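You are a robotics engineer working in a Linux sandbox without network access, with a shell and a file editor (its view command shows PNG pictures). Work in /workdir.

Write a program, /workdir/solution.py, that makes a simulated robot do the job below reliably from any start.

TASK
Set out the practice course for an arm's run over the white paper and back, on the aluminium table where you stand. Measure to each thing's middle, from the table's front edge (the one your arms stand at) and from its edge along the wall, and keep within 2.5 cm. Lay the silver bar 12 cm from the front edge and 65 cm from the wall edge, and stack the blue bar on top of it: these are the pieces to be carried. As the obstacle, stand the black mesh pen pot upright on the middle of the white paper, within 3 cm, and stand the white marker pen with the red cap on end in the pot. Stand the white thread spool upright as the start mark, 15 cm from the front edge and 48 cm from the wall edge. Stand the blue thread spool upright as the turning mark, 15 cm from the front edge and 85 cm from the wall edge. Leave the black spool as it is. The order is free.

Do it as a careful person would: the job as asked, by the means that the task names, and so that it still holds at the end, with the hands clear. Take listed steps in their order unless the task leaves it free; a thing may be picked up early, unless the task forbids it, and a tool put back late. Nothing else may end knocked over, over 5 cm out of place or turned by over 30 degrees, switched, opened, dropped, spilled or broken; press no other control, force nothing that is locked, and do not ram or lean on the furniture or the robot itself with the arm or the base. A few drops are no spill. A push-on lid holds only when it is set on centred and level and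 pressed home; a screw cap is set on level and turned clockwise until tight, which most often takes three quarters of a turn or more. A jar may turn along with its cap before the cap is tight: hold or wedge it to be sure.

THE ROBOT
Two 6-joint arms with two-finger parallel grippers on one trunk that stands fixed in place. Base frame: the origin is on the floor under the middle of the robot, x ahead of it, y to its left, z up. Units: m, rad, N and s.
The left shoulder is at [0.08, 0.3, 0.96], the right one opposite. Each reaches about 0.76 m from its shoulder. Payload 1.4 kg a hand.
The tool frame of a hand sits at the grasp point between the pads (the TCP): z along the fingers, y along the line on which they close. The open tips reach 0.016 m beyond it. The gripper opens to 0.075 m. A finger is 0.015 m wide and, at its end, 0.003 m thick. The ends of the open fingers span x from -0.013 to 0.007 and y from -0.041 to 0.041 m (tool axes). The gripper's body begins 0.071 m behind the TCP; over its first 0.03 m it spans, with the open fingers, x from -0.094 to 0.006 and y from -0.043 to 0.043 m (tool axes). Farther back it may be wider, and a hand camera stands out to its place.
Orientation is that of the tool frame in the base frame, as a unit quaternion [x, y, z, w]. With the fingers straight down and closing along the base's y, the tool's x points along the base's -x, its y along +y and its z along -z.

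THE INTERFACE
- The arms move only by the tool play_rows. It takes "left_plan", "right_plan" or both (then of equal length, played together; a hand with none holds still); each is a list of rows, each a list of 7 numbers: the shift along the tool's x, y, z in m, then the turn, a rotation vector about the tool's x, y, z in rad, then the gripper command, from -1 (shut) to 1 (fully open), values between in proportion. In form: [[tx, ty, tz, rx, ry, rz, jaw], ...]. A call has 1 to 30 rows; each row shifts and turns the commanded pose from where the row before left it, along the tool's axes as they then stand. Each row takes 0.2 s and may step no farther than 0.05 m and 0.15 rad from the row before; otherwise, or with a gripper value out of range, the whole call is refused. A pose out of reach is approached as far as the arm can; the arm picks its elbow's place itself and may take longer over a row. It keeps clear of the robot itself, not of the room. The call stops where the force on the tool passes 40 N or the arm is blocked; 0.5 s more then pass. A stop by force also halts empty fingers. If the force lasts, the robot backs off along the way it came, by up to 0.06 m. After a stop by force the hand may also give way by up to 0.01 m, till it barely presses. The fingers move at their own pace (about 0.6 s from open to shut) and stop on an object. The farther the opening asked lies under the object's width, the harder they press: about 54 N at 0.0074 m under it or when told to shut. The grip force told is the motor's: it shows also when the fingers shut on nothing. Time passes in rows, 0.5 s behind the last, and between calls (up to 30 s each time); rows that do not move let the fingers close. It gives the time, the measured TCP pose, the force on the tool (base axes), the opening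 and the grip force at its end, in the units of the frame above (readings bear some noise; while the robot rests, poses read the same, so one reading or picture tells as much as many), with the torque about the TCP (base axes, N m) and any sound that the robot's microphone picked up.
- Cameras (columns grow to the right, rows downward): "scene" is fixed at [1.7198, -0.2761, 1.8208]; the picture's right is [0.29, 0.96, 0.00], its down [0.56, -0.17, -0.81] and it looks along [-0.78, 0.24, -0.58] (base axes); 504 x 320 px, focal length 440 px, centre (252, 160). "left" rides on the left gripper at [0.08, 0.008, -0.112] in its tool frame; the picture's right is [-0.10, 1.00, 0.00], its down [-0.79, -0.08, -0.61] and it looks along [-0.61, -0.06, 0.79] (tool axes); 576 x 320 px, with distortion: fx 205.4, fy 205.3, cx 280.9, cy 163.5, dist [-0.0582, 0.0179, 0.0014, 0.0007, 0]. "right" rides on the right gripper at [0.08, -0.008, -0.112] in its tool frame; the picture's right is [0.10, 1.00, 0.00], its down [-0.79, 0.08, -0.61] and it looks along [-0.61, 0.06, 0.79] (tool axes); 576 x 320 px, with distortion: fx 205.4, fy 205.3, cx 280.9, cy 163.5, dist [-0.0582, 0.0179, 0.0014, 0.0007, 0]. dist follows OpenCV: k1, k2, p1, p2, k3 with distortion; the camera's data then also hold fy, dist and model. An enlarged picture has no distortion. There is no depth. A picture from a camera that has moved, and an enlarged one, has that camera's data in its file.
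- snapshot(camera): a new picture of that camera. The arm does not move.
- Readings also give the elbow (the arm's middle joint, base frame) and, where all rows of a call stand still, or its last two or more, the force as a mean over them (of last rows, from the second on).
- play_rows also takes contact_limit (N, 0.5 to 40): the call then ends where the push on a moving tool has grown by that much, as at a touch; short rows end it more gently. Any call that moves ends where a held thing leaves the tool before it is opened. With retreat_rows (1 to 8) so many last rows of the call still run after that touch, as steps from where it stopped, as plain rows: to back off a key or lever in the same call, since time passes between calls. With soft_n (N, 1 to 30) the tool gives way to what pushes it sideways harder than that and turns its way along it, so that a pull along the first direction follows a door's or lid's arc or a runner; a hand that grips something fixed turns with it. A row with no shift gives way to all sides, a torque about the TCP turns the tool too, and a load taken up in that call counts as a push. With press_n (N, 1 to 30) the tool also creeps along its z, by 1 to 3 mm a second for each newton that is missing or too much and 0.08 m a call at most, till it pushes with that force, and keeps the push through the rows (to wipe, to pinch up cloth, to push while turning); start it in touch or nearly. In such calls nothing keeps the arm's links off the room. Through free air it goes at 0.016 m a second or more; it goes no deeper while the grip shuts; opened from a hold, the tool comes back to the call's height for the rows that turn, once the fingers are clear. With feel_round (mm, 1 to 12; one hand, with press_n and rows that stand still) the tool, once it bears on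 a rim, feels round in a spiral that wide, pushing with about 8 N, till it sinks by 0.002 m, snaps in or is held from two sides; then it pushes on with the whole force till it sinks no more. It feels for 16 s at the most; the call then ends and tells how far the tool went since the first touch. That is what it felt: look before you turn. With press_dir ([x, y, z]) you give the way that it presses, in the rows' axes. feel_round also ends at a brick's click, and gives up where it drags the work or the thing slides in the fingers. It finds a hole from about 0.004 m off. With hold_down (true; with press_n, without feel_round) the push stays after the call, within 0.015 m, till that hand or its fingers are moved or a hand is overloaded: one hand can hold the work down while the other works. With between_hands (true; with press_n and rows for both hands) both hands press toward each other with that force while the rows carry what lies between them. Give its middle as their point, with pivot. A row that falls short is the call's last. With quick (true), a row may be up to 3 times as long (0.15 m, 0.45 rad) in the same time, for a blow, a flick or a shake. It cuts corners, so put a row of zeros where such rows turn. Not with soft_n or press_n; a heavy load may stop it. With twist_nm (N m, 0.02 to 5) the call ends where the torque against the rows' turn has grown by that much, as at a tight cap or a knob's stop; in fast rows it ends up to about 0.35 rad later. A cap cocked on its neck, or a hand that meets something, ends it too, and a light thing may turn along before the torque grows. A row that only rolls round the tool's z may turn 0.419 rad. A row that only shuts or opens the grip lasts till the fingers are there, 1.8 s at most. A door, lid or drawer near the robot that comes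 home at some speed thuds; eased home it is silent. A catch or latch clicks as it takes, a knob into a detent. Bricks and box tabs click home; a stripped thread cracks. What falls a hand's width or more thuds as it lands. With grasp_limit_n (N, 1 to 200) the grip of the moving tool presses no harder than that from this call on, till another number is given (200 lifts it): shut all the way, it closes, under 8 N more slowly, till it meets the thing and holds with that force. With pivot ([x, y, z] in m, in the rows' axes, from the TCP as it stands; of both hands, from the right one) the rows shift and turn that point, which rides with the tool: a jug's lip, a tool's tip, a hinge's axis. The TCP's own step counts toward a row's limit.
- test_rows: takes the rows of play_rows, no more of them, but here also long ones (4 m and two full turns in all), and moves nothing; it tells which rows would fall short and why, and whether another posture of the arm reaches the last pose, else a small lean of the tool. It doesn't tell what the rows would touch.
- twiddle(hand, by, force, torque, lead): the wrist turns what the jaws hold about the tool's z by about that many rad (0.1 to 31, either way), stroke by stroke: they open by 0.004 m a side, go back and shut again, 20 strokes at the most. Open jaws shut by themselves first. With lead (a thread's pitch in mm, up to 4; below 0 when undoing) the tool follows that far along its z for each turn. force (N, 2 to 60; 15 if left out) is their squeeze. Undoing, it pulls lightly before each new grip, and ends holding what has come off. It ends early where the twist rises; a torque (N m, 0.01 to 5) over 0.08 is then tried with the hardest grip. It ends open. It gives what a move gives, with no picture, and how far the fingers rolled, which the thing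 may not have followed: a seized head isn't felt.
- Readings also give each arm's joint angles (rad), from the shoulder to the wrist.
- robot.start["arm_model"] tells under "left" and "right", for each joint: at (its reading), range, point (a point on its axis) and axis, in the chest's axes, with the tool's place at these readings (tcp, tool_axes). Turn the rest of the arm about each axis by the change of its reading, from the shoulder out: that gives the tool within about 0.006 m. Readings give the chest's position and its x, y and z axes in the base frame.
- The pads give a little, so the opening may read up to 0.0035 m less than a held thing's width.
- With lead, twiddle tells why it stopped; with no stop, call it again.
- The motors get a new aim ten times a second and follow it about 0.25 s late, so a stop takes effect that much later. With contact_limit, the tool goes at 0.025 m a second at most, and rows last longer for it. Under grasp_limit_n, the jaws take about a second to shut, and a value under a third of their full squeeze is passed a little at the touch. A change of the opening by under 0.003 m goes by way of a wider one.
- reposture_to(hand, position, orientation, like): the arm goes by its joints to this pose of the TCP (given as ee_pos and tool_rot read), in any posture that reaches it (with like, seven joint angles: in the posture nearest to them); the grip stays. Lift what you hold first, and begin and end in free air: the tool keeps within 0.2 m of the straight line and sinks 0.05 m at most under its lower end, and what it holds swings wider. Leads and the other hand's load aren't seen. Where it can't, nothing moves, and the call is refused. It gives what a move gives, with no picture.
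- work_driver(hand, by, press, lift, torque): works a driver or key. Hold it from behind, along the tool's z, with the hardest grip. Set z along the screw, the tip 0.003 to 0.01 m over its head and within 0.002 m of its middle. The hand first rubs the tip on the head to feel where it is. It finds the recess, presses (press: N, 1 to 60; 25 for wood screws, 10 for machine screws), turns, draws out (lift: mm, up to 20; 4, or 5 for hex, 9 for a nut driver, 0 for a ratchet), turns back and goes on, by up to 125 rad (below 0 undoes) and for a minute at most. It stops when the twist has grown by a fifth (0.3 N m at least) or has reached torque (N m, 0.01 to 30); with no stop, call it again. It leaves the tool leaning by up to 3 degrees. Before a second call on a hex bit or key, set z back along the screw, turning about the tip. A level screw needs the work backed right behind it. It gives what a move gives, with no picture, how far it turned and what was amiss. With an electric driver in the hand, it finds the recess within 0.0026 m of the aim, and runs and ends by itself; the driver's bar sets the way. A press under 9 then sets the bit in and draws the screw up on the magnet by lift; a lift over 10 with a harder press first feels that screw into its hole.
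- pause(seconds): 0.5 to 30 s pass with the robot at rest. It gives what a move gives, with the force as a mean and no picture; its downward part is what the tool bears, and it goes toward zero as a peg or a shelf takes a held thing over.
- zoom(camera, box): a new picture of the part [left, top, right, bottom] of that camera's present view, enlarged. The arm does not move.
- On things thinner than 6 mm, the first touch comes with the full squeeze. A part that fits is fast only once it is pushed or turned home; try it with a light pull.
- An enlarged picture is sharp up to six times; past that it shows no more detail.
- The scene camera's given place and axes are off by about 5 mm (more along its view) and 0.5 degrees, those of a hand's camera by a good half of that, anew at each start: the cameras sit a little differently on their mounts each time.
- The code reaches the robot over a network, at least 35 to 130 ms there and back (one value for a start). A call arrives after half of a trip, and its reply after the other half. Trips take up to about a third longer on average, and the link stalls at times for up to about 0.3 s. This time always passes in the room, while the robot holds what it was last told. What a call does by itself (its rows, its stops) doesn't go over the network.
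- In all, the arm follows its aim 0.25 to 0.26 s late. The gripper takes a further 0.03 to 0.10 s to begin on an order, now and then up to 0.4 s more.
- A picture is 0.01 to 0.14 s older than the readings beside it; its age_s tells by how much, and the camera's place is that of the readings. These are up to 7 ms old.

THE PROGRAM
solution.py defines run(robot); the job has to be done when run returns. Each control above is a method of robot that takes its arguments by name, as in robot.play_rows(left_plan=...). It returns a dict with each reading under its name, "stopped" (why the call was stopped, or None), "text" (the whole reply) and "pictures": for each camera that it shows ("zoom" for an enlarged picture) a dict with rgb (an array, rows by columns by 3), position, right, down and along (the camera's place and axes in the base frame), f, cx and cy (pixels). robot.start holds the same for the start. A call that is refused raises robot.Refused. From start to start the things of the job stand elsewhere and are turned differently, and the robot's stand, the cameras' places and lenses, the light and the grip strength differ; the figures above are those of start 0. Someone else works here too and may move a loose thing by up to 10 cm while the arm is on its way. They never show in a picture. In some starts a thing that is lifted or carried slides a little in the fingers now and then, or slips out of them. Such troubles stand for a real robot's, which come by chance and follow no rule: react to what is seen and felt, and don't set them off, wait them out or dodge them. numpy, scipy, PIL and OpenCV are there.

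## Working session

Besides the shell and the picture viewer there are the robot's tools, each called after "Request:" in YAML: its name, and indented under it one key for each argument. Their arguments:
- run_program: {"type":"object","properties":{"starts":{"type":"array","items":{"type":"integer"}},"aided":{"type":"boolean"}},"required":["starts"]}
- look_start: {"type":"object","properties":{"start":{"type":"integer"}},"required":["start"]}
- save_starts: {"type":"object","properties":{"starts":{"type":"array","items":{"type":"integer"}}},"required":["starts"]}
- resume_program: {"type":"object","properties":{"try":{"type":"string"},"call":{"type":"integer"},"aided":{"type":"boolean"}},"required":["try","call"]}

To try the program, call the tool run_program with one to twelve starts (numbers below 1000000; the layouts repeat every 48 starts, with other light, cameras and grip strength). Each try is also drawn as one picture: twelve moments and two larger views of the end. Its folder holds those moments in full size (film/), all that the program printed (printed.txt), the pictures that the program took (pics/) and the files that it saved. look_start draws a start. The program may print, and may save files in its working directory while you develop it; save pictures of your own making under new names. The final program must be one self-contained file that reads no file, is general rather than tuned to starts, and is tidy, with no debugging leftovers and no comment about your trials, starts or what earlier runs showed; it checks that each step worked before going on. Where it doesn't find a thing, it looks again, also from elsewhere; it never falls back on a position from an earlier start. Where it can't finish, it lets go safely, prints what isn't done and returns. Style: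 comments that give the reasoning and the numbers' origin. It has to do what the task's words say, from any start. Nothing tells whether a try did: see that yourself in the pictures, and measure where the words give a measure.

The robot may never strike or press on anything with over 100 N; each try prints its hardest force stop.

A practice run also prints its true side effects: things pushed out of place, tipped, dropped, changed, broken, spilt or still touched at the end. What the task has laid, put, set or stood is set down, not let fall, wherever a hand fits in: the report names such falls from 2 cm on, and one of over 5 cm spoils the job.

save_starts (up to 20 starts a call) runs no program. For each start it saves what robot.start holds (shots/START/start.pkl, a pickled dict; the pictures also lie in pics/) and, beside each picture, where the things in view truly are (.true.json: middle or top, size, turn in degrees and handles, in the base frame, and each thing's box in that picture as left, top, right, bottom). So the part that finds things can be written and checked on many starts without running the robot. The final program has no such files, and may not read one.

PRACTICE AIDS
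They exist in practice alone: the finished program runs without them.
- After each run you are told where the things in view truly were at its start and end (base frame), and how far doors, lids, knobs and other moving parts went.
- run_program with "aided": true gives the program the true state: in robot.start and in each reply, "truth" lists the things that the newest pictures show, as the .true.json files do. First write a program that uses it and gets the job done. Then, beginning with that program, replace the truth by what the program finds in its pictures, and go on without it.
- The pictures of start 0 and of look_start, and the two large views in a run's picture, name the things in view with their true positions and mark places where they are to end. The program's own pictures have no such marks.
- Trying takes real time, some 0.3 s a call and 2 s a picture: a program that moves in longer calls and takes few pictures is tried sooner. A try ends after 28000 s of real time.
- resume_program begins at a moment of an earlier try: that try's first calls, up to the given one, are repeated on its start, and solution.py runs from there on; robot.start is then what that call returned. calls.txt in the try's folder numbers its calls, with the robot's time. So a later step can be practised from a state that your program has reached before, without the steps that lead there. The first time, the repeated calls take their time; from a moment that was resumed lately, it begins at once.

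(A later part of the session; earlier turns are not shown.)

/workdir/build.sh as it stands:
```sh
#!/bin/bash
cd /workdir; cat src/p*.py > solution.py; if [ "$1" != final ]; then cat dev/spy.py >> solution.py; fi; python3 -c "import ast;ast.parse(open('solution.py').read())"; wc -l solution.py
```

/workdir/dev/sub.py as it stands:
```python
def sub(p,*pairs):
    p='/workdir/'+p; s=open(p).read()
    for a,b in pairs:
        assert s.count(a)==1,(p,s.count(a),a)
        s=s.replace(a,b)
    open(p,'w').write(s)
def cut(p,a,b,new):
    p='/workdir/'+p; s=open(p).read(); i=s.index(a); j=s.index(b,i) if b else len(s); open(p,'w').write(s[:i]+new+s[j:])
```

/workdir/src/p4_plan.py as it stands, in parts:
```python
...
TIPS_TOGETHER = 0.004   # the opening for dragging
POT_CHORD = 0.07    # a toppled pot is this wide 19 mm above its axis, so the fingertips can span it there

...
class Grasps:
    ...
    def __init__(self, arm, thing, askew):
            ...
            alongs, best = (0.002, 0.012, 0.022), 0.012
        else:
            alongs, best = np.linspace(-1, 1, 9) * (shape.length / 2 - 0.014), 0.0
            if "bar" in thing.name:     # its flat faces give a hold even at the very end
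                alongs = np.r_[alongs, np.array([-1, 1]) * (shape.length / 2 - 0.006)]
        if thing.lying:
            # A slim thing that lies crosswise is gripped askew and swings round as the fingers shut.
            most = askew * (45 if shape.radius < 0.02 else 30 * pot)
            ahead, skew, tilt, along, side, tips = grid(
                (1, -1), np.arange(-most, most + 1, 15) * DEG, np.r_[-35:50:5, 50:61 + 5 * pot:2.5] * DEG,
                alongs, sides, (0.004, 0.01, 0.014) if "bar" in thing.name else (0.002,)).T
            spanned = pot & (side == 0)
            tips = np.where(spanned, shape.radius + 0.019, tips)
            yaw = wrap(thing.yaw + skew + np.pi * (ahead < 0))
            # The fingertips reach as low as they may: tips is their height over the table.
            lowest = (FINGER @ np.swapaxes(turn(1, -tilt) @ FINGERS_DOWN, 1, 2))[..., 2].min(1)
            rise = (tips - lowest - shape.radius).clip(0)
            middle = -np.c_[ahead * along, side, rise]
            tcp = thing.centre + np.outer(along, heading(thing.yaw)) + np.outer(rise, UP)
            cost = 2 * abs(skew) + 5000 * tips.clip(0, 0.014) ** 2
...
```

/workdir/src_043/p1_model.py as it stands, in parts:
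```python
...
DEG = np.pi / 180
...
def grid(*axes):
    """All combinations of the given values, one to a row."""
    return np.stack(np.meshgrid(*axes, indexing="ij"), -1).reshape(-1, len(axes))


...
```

```bash
cd /workdir; sed -n '421,$p' src/p5_act.py; cat dev/spy.py; cat dev/t60.py
```

```text
        self.travel(arm, backed(move.grasp))
        grasp = self.aim(move)
        try:
            if move.drags:
                self.drag(move, grasp)
            else:
                self.take_hold(move, grasp)
                self.deliver(move, grasp)
        finally:
            self.let_go(arm, move.opening)

    def work(self):
        self.get_bearings()
        self.planner = Planner(self.arms, self.table, self.things)
        tries = Counter()
        while move := self.planner.next_move([name for name in ORDER if tries[name] < TRIES]):
            tries[self.planner.made_way_for or move.thing.name] += 1
            before, doubted = dict(self.things), set()
            try:
                self.carry_out(move)
                self.false_alarms.clear()
            except Hitch as hitch:
                print("Looking again:", hitch)
                doubted = hitch.moved
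                self.planner.failed.append(move)
            self.withdraw(move.arm)
            self.survey(in_doubt=bool(doubted))
            self.false_alarms |= {name for name in doubted & set(self.things)
                                  if self.things[name].away(before[name]) < 0.008}


def run(robot):
    worker = Worker(robot)
    try:
        worker.work()
    except Hitch as hitch:
        print("Stopped:", hitch)
    undone = [name for name in ORDER if not (worker.planner and worker.planner.done(name))]
    print("Not in place: " + ", ".join(undone) if undone else "The course is set out.")


# ======== development only: logs every call
import pickle as _pk, time as _tm, traceback as _tb
np.set_printoptions(precision=3,suppress=True,linewidth=200)
_run=run; _W={}; _LOG=[]
def _wrap(cls,name,after=None,before=None):
    f=getattr(cls,name)
    def g(self,*a,**k):
        if before: before(self,*a,**k)
        t0=_tm.process_time(); o=f(self,*a,**k)
        if after: after(self,o,_tm.process_time()-t0,*a,**k)
        return o
    setattr(cls,name,g)
def _fmt(w,t): return f"{t.name[:7]}({w.table.measure(t.centre)[0]:.3f},{w.table.measure(t.centre)[1]:.3f}"+(f",{np.degrees(wrap(t.yaw)):.0f}" if t.lean else '')+(f",lean{np.degrees(t.lean):.0f}" if t.lean not in t.shape.rests[:1] else '')+(',top' if 'bar' in t.name and on_top(t) else '')+')'
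_N=[0]
def _call(w,o,dt,tool,**k):
    _N[0]+=1; _W['w']=w
    _LOG.append((_N[0],tool,k,{a:b for a,b in o.items() if a!='pictures'},{c:{a:b for a,b in p.items() if a!='rgb'} for c,p in o.get('pictures',{}).items()}))
def _go(w,o,dt,arm,goal,pace,k=0):
    e=w.pose(arm)-goal; R=turn(2,goal[3])
    print(f"  #{_N[0]} {arm.side[0]} go {goal[:3]} y{np.degrees(goal[3]):.0f} t{np.degrees(goal[4]):.0f} r{np.degrees(goal[5]):.0f} err(ahead,side,up){(1000*e[:3]@R).round(1)} {np.degrees(e[3:]).round(1)} F{np.array(w.readings[arm.side+'_ft_force']).round(1)} w{1000*w.width(arm):.1f} g{w.readings[arm.side+'_grasp_force']:.0f}",(o or '')[:70],'CL' if k else '')
def _fing(w,o,dt,arm,*op): print(f"  #{_N[0]} {arm.side[0]} fingers {op[-1]:.3f} -> w{1000*w.width(arm):.1f} grip {w.readings[arm.side+'_grasp_force']} z{w.pose(arm)[2]:.4f} F{np.array(w.readings[arm.side+'_ft_force']).round(1)}")
def _map(w,o,dt,*a,**k): print(f"#{_N[0]} MAP {dt:.0f}s",' '.join(_fmt(w,t) for t in w.things.values()),'MISSING' if len(w.things)<8 else '')
def _mv(p,m,dt,*a):
    w=_W['w']
    if m: print(f"#{_N[0]} MOVE {dt:.0f}s {m.arm.side} {_fmt(w,m.thing)} -> {_fmt(w,m.target)} tilt {np.degrees(m.grasp[4]):.0f}/{np.degrees(m.place[4]):.0f} way {len(m.way)} h{100*(m.way[:,2].max()-m.grasp[2]):.0f}" if not m.drags else f"#{_N[0]} MOVE {dt:.0f}s {m.arm.side} {_fmt(w,m.thing)} -> {_fmt(w,m.target)} DRAG {m.grasp}")
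def _aim(w,o,dt,m): print(f"  #{_N[0]} aim corr {(1000*(o-m.grasp)[:3]).round(1)} {np.degrees((o-m.grasp)[3]):.1f}")
_K=[0]
def _view(w,v,dt,*a):
    _K[0]+=1; n=f"v{_N[0]:03d}_{a[0].side if a else 'scene'}"
    cv2.imwrite(n+'.jpg',v.rgb[...,::-1].clip(0,255).astype(np.uint8),[1,96])
    _LOG.append((_N[0],'view',n,dict(place=v.place,axes=v.axes,given=v.given,focal=v.focal,middle=v.middle,distortion=v.distortion,blind=np.packbits(v.blind),things={k:(t.name,t.centre,t.yaw,t.lean) for k,t in w.things.items()},table=w.table and (w.table.corner,w.table.yaw),arms={r.side:(r.offsets,r.shift,r.mount) for r in w.arms}),None))
_wrap(Worker,'call',_call); _wrap(Worker,'go',_go); _wrap(Worker,'set_fingers',_fing); _wrap(Worker,'survey',_map); _wrap(Worker,'get_bearings',_map)
_wrap(Planner,'next_move',_mv); _wrap(Worker,'aim',_aim); _wrap(Worker,'scene_view',_view); _wrap(Worker,'hand_view',_view)
_TN={'silver bar':'raw aluminium bar','blue bar':'finished anodised bar','pot':'pen pot','marker':'marker pen','white spool':'part-used thread spool','blue spool':'part-used thread spool'}
def _peek(w,m,tag):
    if 'truth' not in w.readings: return
    v=w.hand_view(m.arm); tr=w.readings.get('truth'); 
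    tr=tr if isinstance(tr,list) else sum([x if isinstance(x,list) else [x] for x in tr.values()],[])
    c=[t for t in tr if isinstance(t,dict) and t.get('name')==_TN[m.thing.name]]
    p=w.pose(m.arm); A=turn(2,p[3])
    if not c: print(f"  #{_N[0]} PEEK {tag} none",str(tr)[:0]); return
    t=min(c,key=lambda t:np.linalg.norm(np.array(t['centre'])-p[:3]))
    exp=tool_axes(p)@((m.thing.centre-m.grasp[:3])@tool_axes(m.grasp))
    print(f"  #{_N[0]} PEEK {tag} off(ahead,side,up) {(1000*(np.array(t['centre'])-p[:3]-exp)@A).round(1)}",{k:v for k,v in t.items() if k not in('name','centre','box','size')})
_wrap(Worker,'take_hold',lambda w,o,dt,m,g:_peek(w,m,'gripped'))
_wrap(Worker,'lower',lambda w,o,dt,a,*p:print(f"  #{_N[0]} LOWERED {1000*o:.1f}"),before=lambda w,a,*p:_peek(w,_W['m'],'above'))
_wrap(Worker,'let_go',before=lambda w,a,op:_peek(w,_W['m'],'lowered'))
_wrap(Worker,'carry_out',before=lambda w,m:_W.update(m=m))
_MODEL={'left': {'at': [0.00227, 0.46583, 0.0, 1.62804, 1.0472, 1.56434, -0.00436], 'range': [[-2.58309, 3.01942], [-1.53589, 2.05949], [0.0, 0.0], [0.03491, 3.05433], [-1.53589, 1.53589], [0.03491, 3.10669], [-2.05949, 2.05949]], 'point': [[0.06, 0.3, -0.0409], [0.08, 0.2999, 0.0], [0.08, 0.2999, 0.0], [0.1986, 0.2997, 0.2359], [0.4408, 0.2991, 0.1654], [0.4803, 0.2991, 0.0914], [0.4408, 0.2989, 0.0561]], 'axis': [[0.0, 0.0, -1.0], [0.0022, 1.0, 0.0], [0.0, 0.0, 0.0], [0.0022, 1.0, 0.0], [0.0022, 1.0, 0.0], [1.0, -0.0022, 0.0004], [-0.0004, 0.0064, 1.0]], 'slides': [False, False, False, False, False, False, False], 'tcp': [0.3969, 0.2984, -0.0749], 'tool_axes': [[-1.0, 0.0066, -0.0004], [0.0066, 1.0, -0.0064], [0.0004, -0.0064, -1.0]]}, 'right': {'at': [-0.00524, 0.13736, 0.0, 2.06542, 0.93393, 1.56329, -0.00593], 'range': [[-2.58309, 3.01942], [-1.53589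, 2.05949], [0.0, 0.0], [0.03491, 3.05433], [-1.53589, 1.53589], [0.03491, 3.10669], [-2.05949, 2.05949]], 'point': [[0.06, -0.3, -0.0409], [0.08, -0.3001, 0.0], [0.08, -0.3001, 0.0], [0.1161, -0.3003, 0.2615], [0.3493, -0.3015, 0.1652], [0.3891, -0.3017, 0.0914], [0.3498, -0.3013, 0.0559]], 'axis': [[0.0, 0.0, 1.0], [0.0052, 1.0, 0.0], [0.0, 0.0, 0.0], [0.0052, 1.0, 0.0], [0.0052, 1.0, 0.0], [-1.0, 0.0052, -0.0049], [0.0049, 0.0075, -1.0]], 'slides': [False, False, False, False, False, False, False], 'tcp': [0.3064, -0.3003, -0.0753], 'tool_axes': [[-1.0, -0.0006, -0.0049], [-0.0007, 1.0, 0.0075], [0.0049, 0.0075, -1.0]]}}
def run(robot):
    if 'arm_model' not in robot.start or 'scene' not in robot.start.get('pictures',{}):
        st=dict(robot.start); st.update(robot.pause(seconds=0.5)); st.update(robot.snapshot(camera='scene')); st['arm_model']=_MODEL; robot.start=st
    import builtins,functools
    f=open('dbg.txt','w'); real=builtins.print
    def pr(*a,**k):
        real(*a,file=f,flush=True)
        if not str(a[0]).lstrip().startswith('#'): real(*a)
    globals()['print']=pr
    try: _run(robot)
    except Exception: pr(_tb.format_exc())
    finally: _pk.dump(_LOG,open('log.pkl','wb'))
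def _dpeek(w,m,tag):
    if 'truth' not in w.readings: return
    w.hand_view(m.arm); p=w.pose(m.arm); tip=p[:3]+tool_axes(p)@FINGER[0]
    for t in w.readings['truth']:
        if t['name']==_TN[m.thing.name]: print(f"  #{_N[0]} DPEEK {tag} bar {np.array(t['centre'])} yaw {t.get('yaw')} tilt {t.get('tilt')} tip {tip}")
_wrap(Worker,'drag',lambda w,o,dt,m,g:_dpeek(w,m,'after'),lambda w,m,g:_dpeek(w,m,'before'))
"""the toppled pots seen so far"""
exec(open("/workdir/dev/mc.py").read().split("\nif __name__")[0])
C=[((.312,.644),.201,.759,6),((.312,.694),.402,.659,153),((.312,.644),.406,.716,130),((.312,.794),.357,.636,104),((.312,.744),.38,.796,94),((.312,.744),.467,.549,109),((.362,.744),.34,.87,-170),((.312,.744),.26,.8,-132),((.312,.744),.25,.73,90),((.362,.744),.36,.7,140)]
for i in map(int,sys.argv[1:]):
    st,u,v,y=C[i]; table=Table(np.array([*st,.85]),0.)
    T={'paper':resting('paper',table.point(.358,.642),0.,0.),'black spool':resting('black spool',table.point(.289,.249),0.,0.),'blue spool':resting('blue spool',table.point(.14,.98),0.,0.),'marker':resting('marker',table.point(.1,.36),.6,LYING),'pot':resting('pot',table.point(u,v),y*DEG,LYING)}
    P=Planner([Arm(s,MODEL[s]) for s in('left','right')],table,T)
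    for n in ORDER[:3]: T[n]=P.goal(n)
    out=[]; t0=time.time()
    for a in P.arms:
        g=Grasps(a,T['pot'],True); c=crowding(table,[],T['pot'],hand_spheres(OPENING),g.poses) if len(g.poses) else []; c2=crowding(table,P.others('pot'),T['pot'],hand_spheres(OPENING),g.poses) if len(g.poses) else []
        out.append(f"{len(g.poses)}/{np.isfinite(c).sum()}/{np.isfinite(c2).sum()}")
    for k in range(10):
        m=P.next_move(['pot']) if not P.done('pot') else None
        if m is None: break
        t=m.outcome; T[t.name]=t; out.append(f"{m.arm.side[0]}:{t.name}{show(P,t)} t{np.degrees(m.grasp[4]):.0f}/{np.degrees(m.place[4]):.0f} w{1000*m.thickness:.0f}"+(f" sk{np.degrees(wrap(m.grasp[3]-m.thing.yaw,np.pi)):.0f}" if m.thing.lying else ''))
    print(i,'ok  ' if P.done('pot') else 'FAIL',C[i],f'{time.time()-t0:.0f}s',' | '.join(out),flush=True)
```

```bash
cd /workdir; python - <<'E'
import sys; sys.path.insert(0,'dev')
from sub import *
sub('src/p4_plan.py',
("POT_CHORD = 0.07    # a toppled pot is this wide 19 mm above its axis, so the fingertips can span it there",
 "POT_CHORD = 0.07    # a toppled pot's width 19 mm above its axis: there the fingertips can span it"),
("""            ahead, skew, tilt, along, side, tips = grid(
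                (1, -1), np.arange(-most, most + 1, 15) * DEG, np.r_[-35:50:5, 50:61 + 5 * pot:2.5] * DEG,
                alongs, sides, (0.004, 0.01, 0.014) if "bar" in thing.name else (0.002,)).T
""","""            tilts = np.r_[-35:50:5, 50:61 + 5 * pot:2.5] * DEG
            ahead, skew, tilt, along, side, tips = grid(
                (1, -1), np.arange(-most, most + 1, 15) * DEG, tilts, alongs, sides,
                (0.004, 0.01, 0.014) if "bar" in thing.name else (0.002,)).T
"""))
E
awk 'length>105' src/*.py; ./build.sh; grep -n "MOVE\|MAP\|again" runs/043_start46/dbg.txt | cut -c1-260; sed -n '200,215p' runs/043_start46/calls.txt; for r in 044_start577 044_start581; do echo $r; grep -n "MOVE\|MAP\|again" runs/$r/dbg.txt | cut -c1-260 | tail -6; done
```

```text
1989 solution.py
200 234.9 s play_rows
201 236.3 s play_rows
202 237.5 s play_rows
203 238.8 s play_rows
204 242.2 s play_rows
205 246.8 s play_rows
206 248.0 s play_rows
207 249.4 s play_rows
208 250.9 s play_rows
209 255.7 s play_rows
210 257.4 s play_rows
211 257.5 s zoom
212 257.6 s zoom
213 257.6 s zoom
214 257.7 s zoom
215 257.7 s zoom
044_start577
16:#36 MAP 21s paper(0.359,0.638) black s(0.288,0.244) blue sp(0.159,0.927) blue ba(0.235,0.402,130) marker(0.072,0.489,-148) white s(0.100,0.805) pot(0.289,0.888) silver (0.358,0.640,-178) 
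202:#254 MAP 29s paper(0.278,0.591) black s(0.288,0.244) blue sp(0.159,0.927) blue ba(0.235,0.402,129) marker(0.073,0.489,-148) white s(0.100,0.805) silver (0.123,0.651,179) pot(0.402,0.659,153,lean90) 
044_start581
15:#35 MAP 20s paper(0.359,0.645) black s(0.290,0.251) blue sp(0.133,0.915) blue ba(0.267,0.341,22) marker(0.117,0.507,57) white s(0.114,0.790) pot(0.334,0.860) silver (0.367,0.638,-178) 
85:#125 MAP 21s paper(0.351,0.625) black s(0.290,0.251) blue sp(0.133,0.915) blue ba(0.267,0.341,23) marker(0.117,0.507,57) white s(0.114,0.791) silver (0.124,0.644,179) pot(0.406,0.716,130,lean90) 
grep: runs/043_start46/dbg.txt: No such file or directory
```

Request:
resume_program:
  try: "043_start46"
  call: 210
  aided: true

```text
start 46: the program ran to its end; ended at 675 s after 375 calls; force stops 0; side effects: none; picture: runs/045_start46/film.png
truly, at the start (base frame, m): raw aluminium bar middle [0.671, -0.003, 0.863], turned -87.0 degrees; aluminium table top top [0.822, 0.046, 0.85], turned -90.0 degrees; finished anodised bar middle [0.553, 0.209, 0.862], turned 84.0 degrees; pen pot middle [0.467, -0.245, 0.899], turned 11.0 degrees; sheet of paper middle [0.668, 0.002, 0.85]; marker pen middle [0.398, 0.217, 0.859], turned 51.0 degrees; part-used thread spool middle [0.408, -0.147, 0.895], turned 110.0 degrees; part-used thread spool middle [0.441, -0.34, 0.895], turned 119.0 degrees; thread spool middle [0.597, 0.395, 0.895], turned -90.0 degrees; computer plug middle [0.38, -0.65, 0.838], turned -90.0 degrees
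truly, at the end (base frame, m): raw aluminium bar middle [0.432, -0.002, 0.862], turned -89.0 degrees; aluminium table top top [0.822, 0.046, 0.85], turned -90.0 degrees; finished anodised bar middle [0.432, -0.003, 0.887], turned 90.0 degrees; pen pot middle [0.664, 0.004, 0.899], turned 11.0 degrees; sheet of paper middle [0.662, 0.005, 0.85]; marker pen middle [0.668, 0.004, 0.922], turned -23.0 degrees; part-used thread spool middle [0.458, 0.165, 0.895], turned 145.0 degrees; part-used thread spool middle [0.459, -0.208, 0.895], turned 143.0 degrees; computer plug middle [0.38, -0.65, 0.838], turned -90.0 degrees
truly, parts that move: main switch turns from 0 (shut) to 90 (open) degrees: 90 at the start, 90 to 90 on the way, 90 at the end
Looking again: the fingers closed to 0.000 m on the blue spool
The course is set out.
```

```bash
cd /workdir; grep -n "" runs/045_start46/dbg.txt | cut -c1-230 | sed -n '14,110p'
```

```text
14:  #26 r go [ 0.168 -0.468  1.03 ] y-57 t15 r-0 err(ahead,side,up)[-2.8  3.9 -3. ] [ 0.5 -0.4 -0.2] F[ 0.4  2.9 -0.4] w75.1 g0  
15:#34 MAP 32s paper(0.354,0.648) black s(0.288,0.245) blue sp(0.132,0.982) marker(0.087,0.422,51) pot(0.204,0.757,-174,lean90) blue ba(0.123,0.645,-180,top) silver (0.123,0.645,-180) white s(0.149,0.475) 
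16:#34 MOVE 2s right pot(0.204,0.757,-174,lean90) -> pot(0.180,0.780) tilt 60/-20 way 2 h9
17:  #35 r go [ 0.403 -0.185  1.03 ] y-4 t52 r-0 err(ahead,side,up)[ 2.4 -4.4  6.3] [-0.7  0.5 -0.1] F[-1.3 -0.5  0.8] w75.1 g0  
18:  #36 r go [ 0.403 -0.185  1.03 ] y-4 t52 r-0 err(ahead,side,up)[ 0.5 -0.2  0.4] [ 0.4 -0.   0. ] F[0.  0.3 1.9] w75.1 g0  
19:  #37 r go [ 0.43  -0.162  0.955] y6 t60 r0 err(ahead,side,up)[-0.5  0.3  0.5] [-0.4  0.5  0.2] F[-0.3 -0.4  3.2] w75.1 g0  
20:  #46 aim corr [ 0.  -0.2  0. ] -0.3
21:  #47 r go [ 0.453 -0.16   0.916] y6 t60 r0 err(ahead,side,up)[-2.1  1.5 -2.6] [ 0.  -0.7 -0.2] F[-2.   0.1  0.8] w75.1 g0  
22:  #48 r go [ 0.468 -0.158  0.89 ] y6 t60 r0 err(ahead,side,up)[-0.8  0.8 -1.7] [ 0.5 -0.1 -0. ] F[-2.8 -0.4  1.8] w75.1 g0  
23:  #49 r fingers 0.000 -> w7.2 grip 58.0 z0.8886 F[-3.9 -0.2  0.4]
24:  #50 PEEK gripped off(ahead,side,up) [ 3.1 -4.   3.3] {'yaw': 93.0, 'tilt': 87, 'foot_top_z': [0.837, 0.947]}
25:  #51 r go [ 0.471 -0.157  0.918] y6 t64 r0 err(ahead,side,up)[ -3.6  -2.8 -15.9] [ 0.4 -2.5 -0.7] F[ 1.1 -0.5 -3.1] w7.2 g58  
26:  #52 r go [ 0.471 -0.157  0.918] y6 t64 r0 err(ahead,side,up)[-2.9  0.3 -2. ] [ 0.1 -0.7 -0.7] F[ 0.7 -1.9 -1.4] w7.2 g58  
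27:  #53 r go [ 0.47  -0.143  0.958] y-41 t35 r2 err(ahead,side,up)[-0.6  0.7 11.8] [0.1 0.6 2.3] F[-7.6 -4.3 -4.6] w7.2 g58  CL
28:  #54 r go [ 0.442 -0.137  0.979] y-69 t-19 r7 err(ahead,side,up)[ 1.7  2.8 -3.2] [ 0.   1.  -0.4] F[4.2 0.2 0. ] w7.0 g58  CL
29:  #55 r go [ 0.442 -0.137  0.979] y-69 t-19 r7 err(ahead,side,up)[-0.4  0.9  0.2] [-0.1  0.2  0. ] F[5.8 0.9 0.2] w7.0 g58  
30:  #64 PEEK above off(ahead,side,up) [ 1.7 -6.  -5.8] {'yaw': -3.0, 'tilt': 10, 'foot_top_z': [0.872, 0.987]}
31:  #65 r go [ 0.442 -0.137  0.97 ] y-69 t-19 r7 err(ahead,side,up)[-0.2 -0.5  3.9] [-0.3  0.   0. ] F[4.  0.6 0.3] w7.0 g58  
32:  #66 r go [ 0.442 -0.137  0.964] y-69 t-20 r7 err(ahead,side,up)[-0.2  0.2  3.2] [-0.  -0.1  0.5] F[4.3 1.8 1.7] w7.0 g58  
33:  #67 r go [ 0.442 -0.137  0.957] y-69 t-20 r7 err(ahead,side,up)[0.5 0.9 1.9] [-0.   0.2  0.6] F[-0.6  0.7  0.1] w7.0 g58  
34:  #68 r go [ 0.442 -0.137  0.949] y-69 t-20 r7 err(ahead,side,up)[-0.7  0.6  4.8] [-0.2 -0.3  0.5] F[-2.8 -0.2  0.1] w7.0 g58  
35:  #69 r go [ 0.442 -0.137  0.943] y-69 t-20 r7 err(ahead,side,up)[-1.   0.6  9.3] [-0.  -0.7  0.8] F[ 1.6 -0.2  6. ] w7.0 g58  
36:  #70 r go [ 0.443 -0.135  0.962] y-69 t-21 r8 err(ahead,side,up)[-0.  -0.1 -8.8] [-0.1 -0.3 -0. ] F[-6.  -1.5  0.3] w7.0 g58  
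37:  #70 LOWERED 1.3
38:  #71 PEEK lowered off(ahead,side,up) [ 3.4 -5.4 -4.4] {'yaw': -3.0, 'tilt': 9, 'foot_top_z': [0.848, 0.96]}
39:  #72 r fingers 0.035 -> w34.9 grip 0.1 z0.9535 F[-0.1 -0.3  0.2]
40:  #73 r fingers 0.075 -> w74.7 grip 0.0 z0.9535 F[-0.3  0.1  0. ]
41:  #74 r go [ 0.442 -0.136  0.981] y-69 t-20 r8 err(ahead,side,up)[ 1.2  0.2 -5.4] [ 0.2 -0.1 -0.8] F[-5.  -0.5 -1.8] w74.7 g0  
42:  #75 r go [ 0.442 -0.136  0.981] y-69 t-20 r8 err(ahead,side,up)[ 1.2  1.1 -3.2] [ 0.2  0.  -0.6] F[ 0.5 -0.2  0.1] w74.7 g0  
43:  #76 r go [ 0.448 -0.148  1.027] y-69 t-21 r8 err(ahead,side,up)[-1.4 -1.4  1.3] [-0.1  0.7  0.5] F[-7.4 -0.2 -3.3] w74.7 g0  
44:  #77 r go [ 0.168 -0.468  1.03 ] y-57 t15 r-0 err(ahead,side,up)[-0.1 -0.4  2.3] [-0.1 -0.9 -0.1] F[ 2.  -0.8  2.1] w74.7 g0  
45:#85 MAP 0s paper(0.358,0.645) black s(0.288,0.246) blue sp(0.132,0.982) blue ba(0.123,0.645,179,top) silver (0.123,0.645,-180) marker(0.088,0.425,51) white s(0.149,0.476) pot(0.170,0.774) 
46:#85 MOVE 1s right pot(0.170,0.774) -> pot(0.356,0.646) tilt 55/55 way 1 h3
47:  #86 r go [ 0.437 -0.109  1.038] y23 t55 r0 err(ahead,side,up)[-2.4 -0.8 -4.1] [-0.4 -0.4 -0.3] F[-2.2 -1.7 -1.5] w33.4 g0  
48:  #87 r go [ 0.434 -0.108  1.013] y22 t55 r0 err(ahead,side,up)[0.7 0.1 3.7] [ 0.5  0.5 -0.2] F[1.5 0.3 2.4] w33.4 g0  
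49:  #96 aim corr [ 0.8 -1.9  0. ] 0.0
50:  #97 r go [ 0.454 -0.102  0.973] y22 t55 r0 err(ahead,side,up)[0.7 3.  3.2] [0.  0.7 0.1] F[-0.5  0.7  2.6] w33.4 g0  
51:  #98 r go [ 0.454 -0.102  0.973] y22 t55 r0 err(ahead,side,up)[ 0.9  0.1 -0.5] [-0.1  0.1 -0. ] F[-1.5  1.6  1.1] w33.4 g0  
52:  #99 r go [ 0.466 -0.097  0.946] y22 t55 r0 err(ahead,side,up)[2.5 0.2 0.8] [-0.4 -0.   0. ] F[-0.7  0.3  2.6] w33.4 g0  
53:  #100 r go [ 0.466 -0.097  0.946] y22 t55 r0 err(ahead,side,up)[ 1.1  0.1 -1.3] [ 0.1 -0.3 -0. ] F[0.9 1.3 2.5] w33.4 g0  
54:  #101 r fingers 0.000 -> w5.5 grip 58.1 z0.9445 F[-0.7  0.5  1.1]
55:  #102 PEEK gripped off(ahead,side,up) [0.3 3.8 2.5] {'yaw': -6.0, 'tilt': 1, 'foot_top_z': [0.85, 0.95]}
56:  #103 r go [ 0.466 -0.097  0.974] y22 t59 r0 err(ahead,side,up)[ -4.7  -0.9 -14.5] [ 0.1 -2.4  0.2] F[ 3.3  2.3 -2. ] w5.5 g58  
57:  #104 r go [ 0.466 -0.097  0.974] y22 t59 r0 err(ahead,side,up)[-4.1 -0.5 -7.1] [-0.  -1.3  0.2] F[-0.9 -0.5 -3.5] w5.5 g58  
58:  #105 r go [ 0.466 -0.097  0.974] y22 t59 r0 err(ahead,side,up)[-0.6 -1.  -0. ] [0.  0.1 0. ] F[-0.7 -0.1 -4.9] w5.5 g58  
59:  #106 r go [0.637 0.03  0.973] y41 t57 r-7 err(ahead,side,up)[ 1.7 -2.6 11.4] [-0.6  0.7 -0.7] F[-11.1  -6.9  -4.6] w5.5 g58  CL
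60:  #107 r go [0.637 0.03  0.973] y41 t57 r-7 err(ahead,side,up)[ 1.1 -1.   5.7] [-0.2  0.3 -0.4] F[ 0.4  0.  -0.9] w5.5 g59  
61:  #108 r go [0.637 0.03  0.973] y41 t57 r-7 err(ahead,side,up)[-0.8  0.3 -3.4] [ 0.2 -0.4  0.3] F[9.  3.9 1.2] w5.5 g58  
62:  #109 r go [0.637 0.03  0.973] y41 t57 r-7 err(ahead,side,up)[ 0.   0.5 -2.7] [ 0.2 -0.3  0.1] F[ 5.6  2.6 -0.8] w5.5 g58  
63:  #118 PEEK above off(ahead,side,up) [-0.9  3.  -1.7] {'yaw': 13.0, 'tilt': 8, 'foot_top_z': [0.871, 0.984]}
64:  #119 r go [0.637 0.03  0.961] y41 t56 r-7 err(ahead,side,up)[0.2 0.4 7. ] [0.1 0.8 0. ] F[-4.2 -3.2 -2.1] w5.5 g58  
65:  #120 r go [0.637 0.03  0.958] y41 t56 r-7 err(ahead,side,up)[-0.1  0.5  7.1] [0.1 0.7 0.1] F[-8.8 -4.3 -2.9] w5.5 g58  
66:  #121 r go [0.637 0.031 0.955] y41 t56 r-7 err(ahead,side,up)[ 1.2 -0.   0.7] [0.  0.1 0.2] F[ 1.1  0.2 -0.4] w5.5 g58  
67:  #122 r go [0.637 0.03  0.945] y41 t55 r-7 err(ahead,side,up)[ 1.2 -0.1  1.3] [-0.3  0.1 -0.5] F[-4.1 -2.6 -0.8] w5.5 g58  
68:  #123 r go [0.637 0.03  0.937] y41 t54 r-7 err(ahead,side,up)[ 4.1 -1.9  9. ] [-0.5  1.9 -0.5] F[2.1 0.1 2.2] w5.5 g57  
69:  #124 r go [0.642 0.031 0.951] y41 t57 r-8 err(ahead,side,up)[-0.1 -0.4 -4.8] [ 0.1 -0.5 -0. ] F[-2.  -0.9  0.8] w5.5 g58  
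70:  #124 LOWERED 0.3
71:  #125 PEEK lowered off(ahead,side,up) [-0.7  3.7  0.2] {'yaw': 12.0, 'tilt': 9, 'foot_top_z': [0.848, 0.961]}
72:  #126 r fingers 0.034 -> w33.3 grip 0.0 z0.9459 F[2.2 1.4 0.5]
73:  #127 r fingers 0.034 -> w33.3 grip 0.1 z0.9458 F[ 2.1  0.8 -0.1]
74:  #128 r go [0.641 0.031 0.974] y41 t58 r-8 err(ahead,side,up)[ -0.7   0.4 -15.6] [ 0.  -1.5  0. ] F[ 2.4  0.6 -1.5] w33.3 g0  
75:  #129 r go [0.641 0.031 0.974] y41 t58 r-8 err(ahead,side,up)[ 0.7  1.2 -3.2] [ 0.1 -0.3  0.3] F[-0.1  0.6 -1.9] w33.3 g0  
76:  #130 r go [0.615 0.008 1.012] y41 t56 r-8 err(ahead,side,up)[2.  0.8 8.8] [ 0.1  1.3 -0.1] F[7.3 4.1 1. ] w33.3 g0  
77:  #131 r go [0.615 0.008 1.012] y41 t56 r-8 err(ahead,side,up)[-1.7  0.4 -0. ] [-0.  -0.   0.2] F[ 1.9  1.7 -0.5] w33.3 g0  
78:  #132 r go [0.615 0.012 1.037] y40 t56 r-7 err(ahead,side,up)[-1.5 -2.7 14.8] [-0.3  1.6 -0.5] F[-9.8 -6.8 -5.3] w33.3 g0  
79:  #133 r go [0.615 0.012 1.037] y40 t56 r-7 err(ahead,side,up)[-1.7 -0.1  3.2] [ 0.1 -0.1 -0.2] F[1.3 0.8 1.6] w33.3 g0  
80:  #134 r go [ 0.168 -0.468  1.03 ] y-57 t15 r-0 err(ahead,side,up)[-4.8 -1.3 -0.4] [-0.2 -0.2 -1.3] F[ 1.2  2.5 -2.3] w33.3 g0  
81:  #135 r fingers 0.075 -> w74.7 grip 0.0 z1.0298 F[-0.3  1.4 -1.6]
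82:#143 MAP 0s paper(0.353,0.637) black s(0.288,0.246) blue sp(0.132,0.982) blue ba(0.123,0.645,179,top) silver (0.123,0.645,-180) marker(0.088,0.425,51) white s(0.149,0.477) pot(0.354,0.637) 
83:#143 MOVE 0s right blue sp(0.132,0.982) -> blue sp(0.150,0.850) tilt 15/15 way 1 h3
84:  #144 r go [ 0.41  -0.328  1.031] y-10 t15 r-1 err(ahead,side,up)[ 0.4 -1.2  3.4] [-0.7  0.4  0. ] F[-5.2  0.  -3.9] w74.7 g0  
85:  #145 r go [ 0.433 -0.338  0.981] y-6 t15 r0 err(ahead,side,up)[0.3 3.6 5.2] [ 0.4  0.5 -0.1] F[-0.8  1.2  1.8] w74.7 g0  
86:  #154 aim corr [-0.2 -1.7  0. ] 0.0
87:  #155 r go [ 0.439 -0.34   0.937] y-6 t15 r0 err(ahead,side,up)[ 0.1  1.2 -0.6] [ 0.4 -0.1  0.1] F[1.2 0.7 1. ] w74.7 g0  
88:  #156 r go [ 0.442 -0.341  0.907] y-6 t15 r0 err(ahead,side,up)[ 3.7 -0.6  1.6] [0.3 0.6 0.2] F[0.6 1.2 3.4] w74.7 g0  
89:  #157 r go [ 0.442 -0.341  0.907] y-6 t15 r0 err(ahead,side,up)[ 4.2  0.4 -0. ] [ 0.3  0.9 -0.1] F[-2.6 -0.1  1.2] w74.6 g0  
90:  #158 r go [ 0.442 -0.341  0.907] y-6 t15 r0 err(ahead,side,up)[ 4.4 -0.6 -0. ] [0.3 1.  0.1] F[2.3 0.3 1.7] w74.6 g0  
91:  #159 r go [ 0.442 -0.341  0.907] y-6 t15 r0 err(ahead,side,up)[-2.2 -0.6 -0.6] [ 0.  -0.6 -0.1] F[0.3 0.5 1.8] w74.8 g0  
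92:  #160 r fingers 0.000 -> w0.0 grip 43.8 z0.9013 F[-3.5  0.2 -0.1]
93:  #161 PEEK lowered off(ahead,side,up) [-14.8 -67.1   5.7] {'yaw': 112.0, 'tilt': 0, 'foot_top_z': [0.85, 0.94]}
94:  #162 r fingers 0.028 -> w28.2 grip 0.1 z0.9013 F[-1.7  0.5 -0.1]
95:  #163 r fingers 0.075 -> w74.5 grip 0.1 z0.9014 F[-1.9  0.8  0.1]
96:  #164 r go [ 0.434 -0.34   0.929] y-6 t16 r-0 err(ahead,side,up)[-1.2 -1.  -7. ] [-0.  -1.   0.1] F[ 1.2 -0.5 -1. ] w74.5 g0  
97:  #165 r go [ 0.434 -0.34   0.929] y-6 t16 r-0 err(ahead,side,up)[-0.8 -0.7 -1.6] [-0.  -0.4 -0. ] F[-3.   0.4 -2.4] w74.5 g0  
98:  #166 r go [ 0.422 -0.338  0.976] y-6 t12 r-0 err(ahead,side,up)[0.2 0.2 5.7] [-0.1  1.3  0.1] F[-4.5 -0.7 -2. ] w74.5 g0  
99:Looking again: the fingers closed to 0.000 m on the blue spool
100:  #167 r go [ 0.403 -0.333  1.032] y-6 t15 r0 err(ahead,side,up)[ 1.6 -0.3 -5. ] [-0.1 -1.1 -0.1] F[-1.9 -0.7 -3.6] w74.5 g0  
101:  #168 r go [ 0.168 -0.468  1.03 ] y-57 t15 r-0 err(ahead,side,up)[ 1.8 -2.2  5.4] [0.3 1.1 0.5] F[ 0.9 -0.4  0.9] w74.5 g0  
102:  #177 l go [0.37 0.26 1.03] y-12 t15 r0 err(ahead,side,up)[-0.8  0.6 -2. ] [0.6 0.1 0.2] F[0.2 0.2 0.3] w72.8 g0  
103:  #179 l go [0.43 0.31 1.03] y-58 t25 r0 err(ahead,side,up)[ 2.7  0.9 -0.1] [-0.4 -0.2  0.3] F[-7.  -1.3 -4.7] w72.8 g0  
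104:  #181 l go [0.52 0.17 1.03] y-18 t40 r0 err(ahead,side,up)[-3.7  0.4  2. ] [-0.4 -0.2 -0.7] F[-9.5  1.9 -3.5] w72.8 g0  
105:  #183 l go [0.39 0.12 1.03] y28 t25 r0 err(ahead,side,up)[ 2.1 -1.3 -3.6] [-0.1 -0.  -0.1] F[ 0.8  0.4 -1.1] w72.8 g0  
106:  #185 l go [0.39 0.06 1.03] y-33 t24 r0 err(ahead,side,up)[-2.   0.7  2.5] [ 0.6 -0.1  0.5] F[-6.2  4.9 -5.5] w72.8 g0  
107:  #187 l go [0.168 0.468 1.03 ] y57 t15 r0 err(ahead,side,up)[-3.2 -7.5 -4.3] [-0.5 -0.8  0.1] F[-0.9 -2.4 -1.9] w72.8 g0  
108:  #188 l go [0.168 0.468 1.03 ] y57 t15 r0 err(ahead,side,up)[ 1.8  1.9 -0.5] [ 0.4  0.1 -0.1] F[ 0.7 -4.3 -4.4] w72.8 g0  
109:  #189 r go [ 0.37 -0.26  1.03] y12 t15 r-0 err(ahead,side,up)[ 1.   0.2 -0.5] [-0.6  0.1  0.1] F[-3.8 -1.5 -2.8] w74.5 g0  
110:  #191 r go [ 0.43 -0.31  1.03] y58 t25 r-0 err(ahead,side,up)[ 2.   2.3 -0.1] [ 0.3 -0.  -0.1] F[-3.8  1.5 -2.6] w74.5 g0  
```

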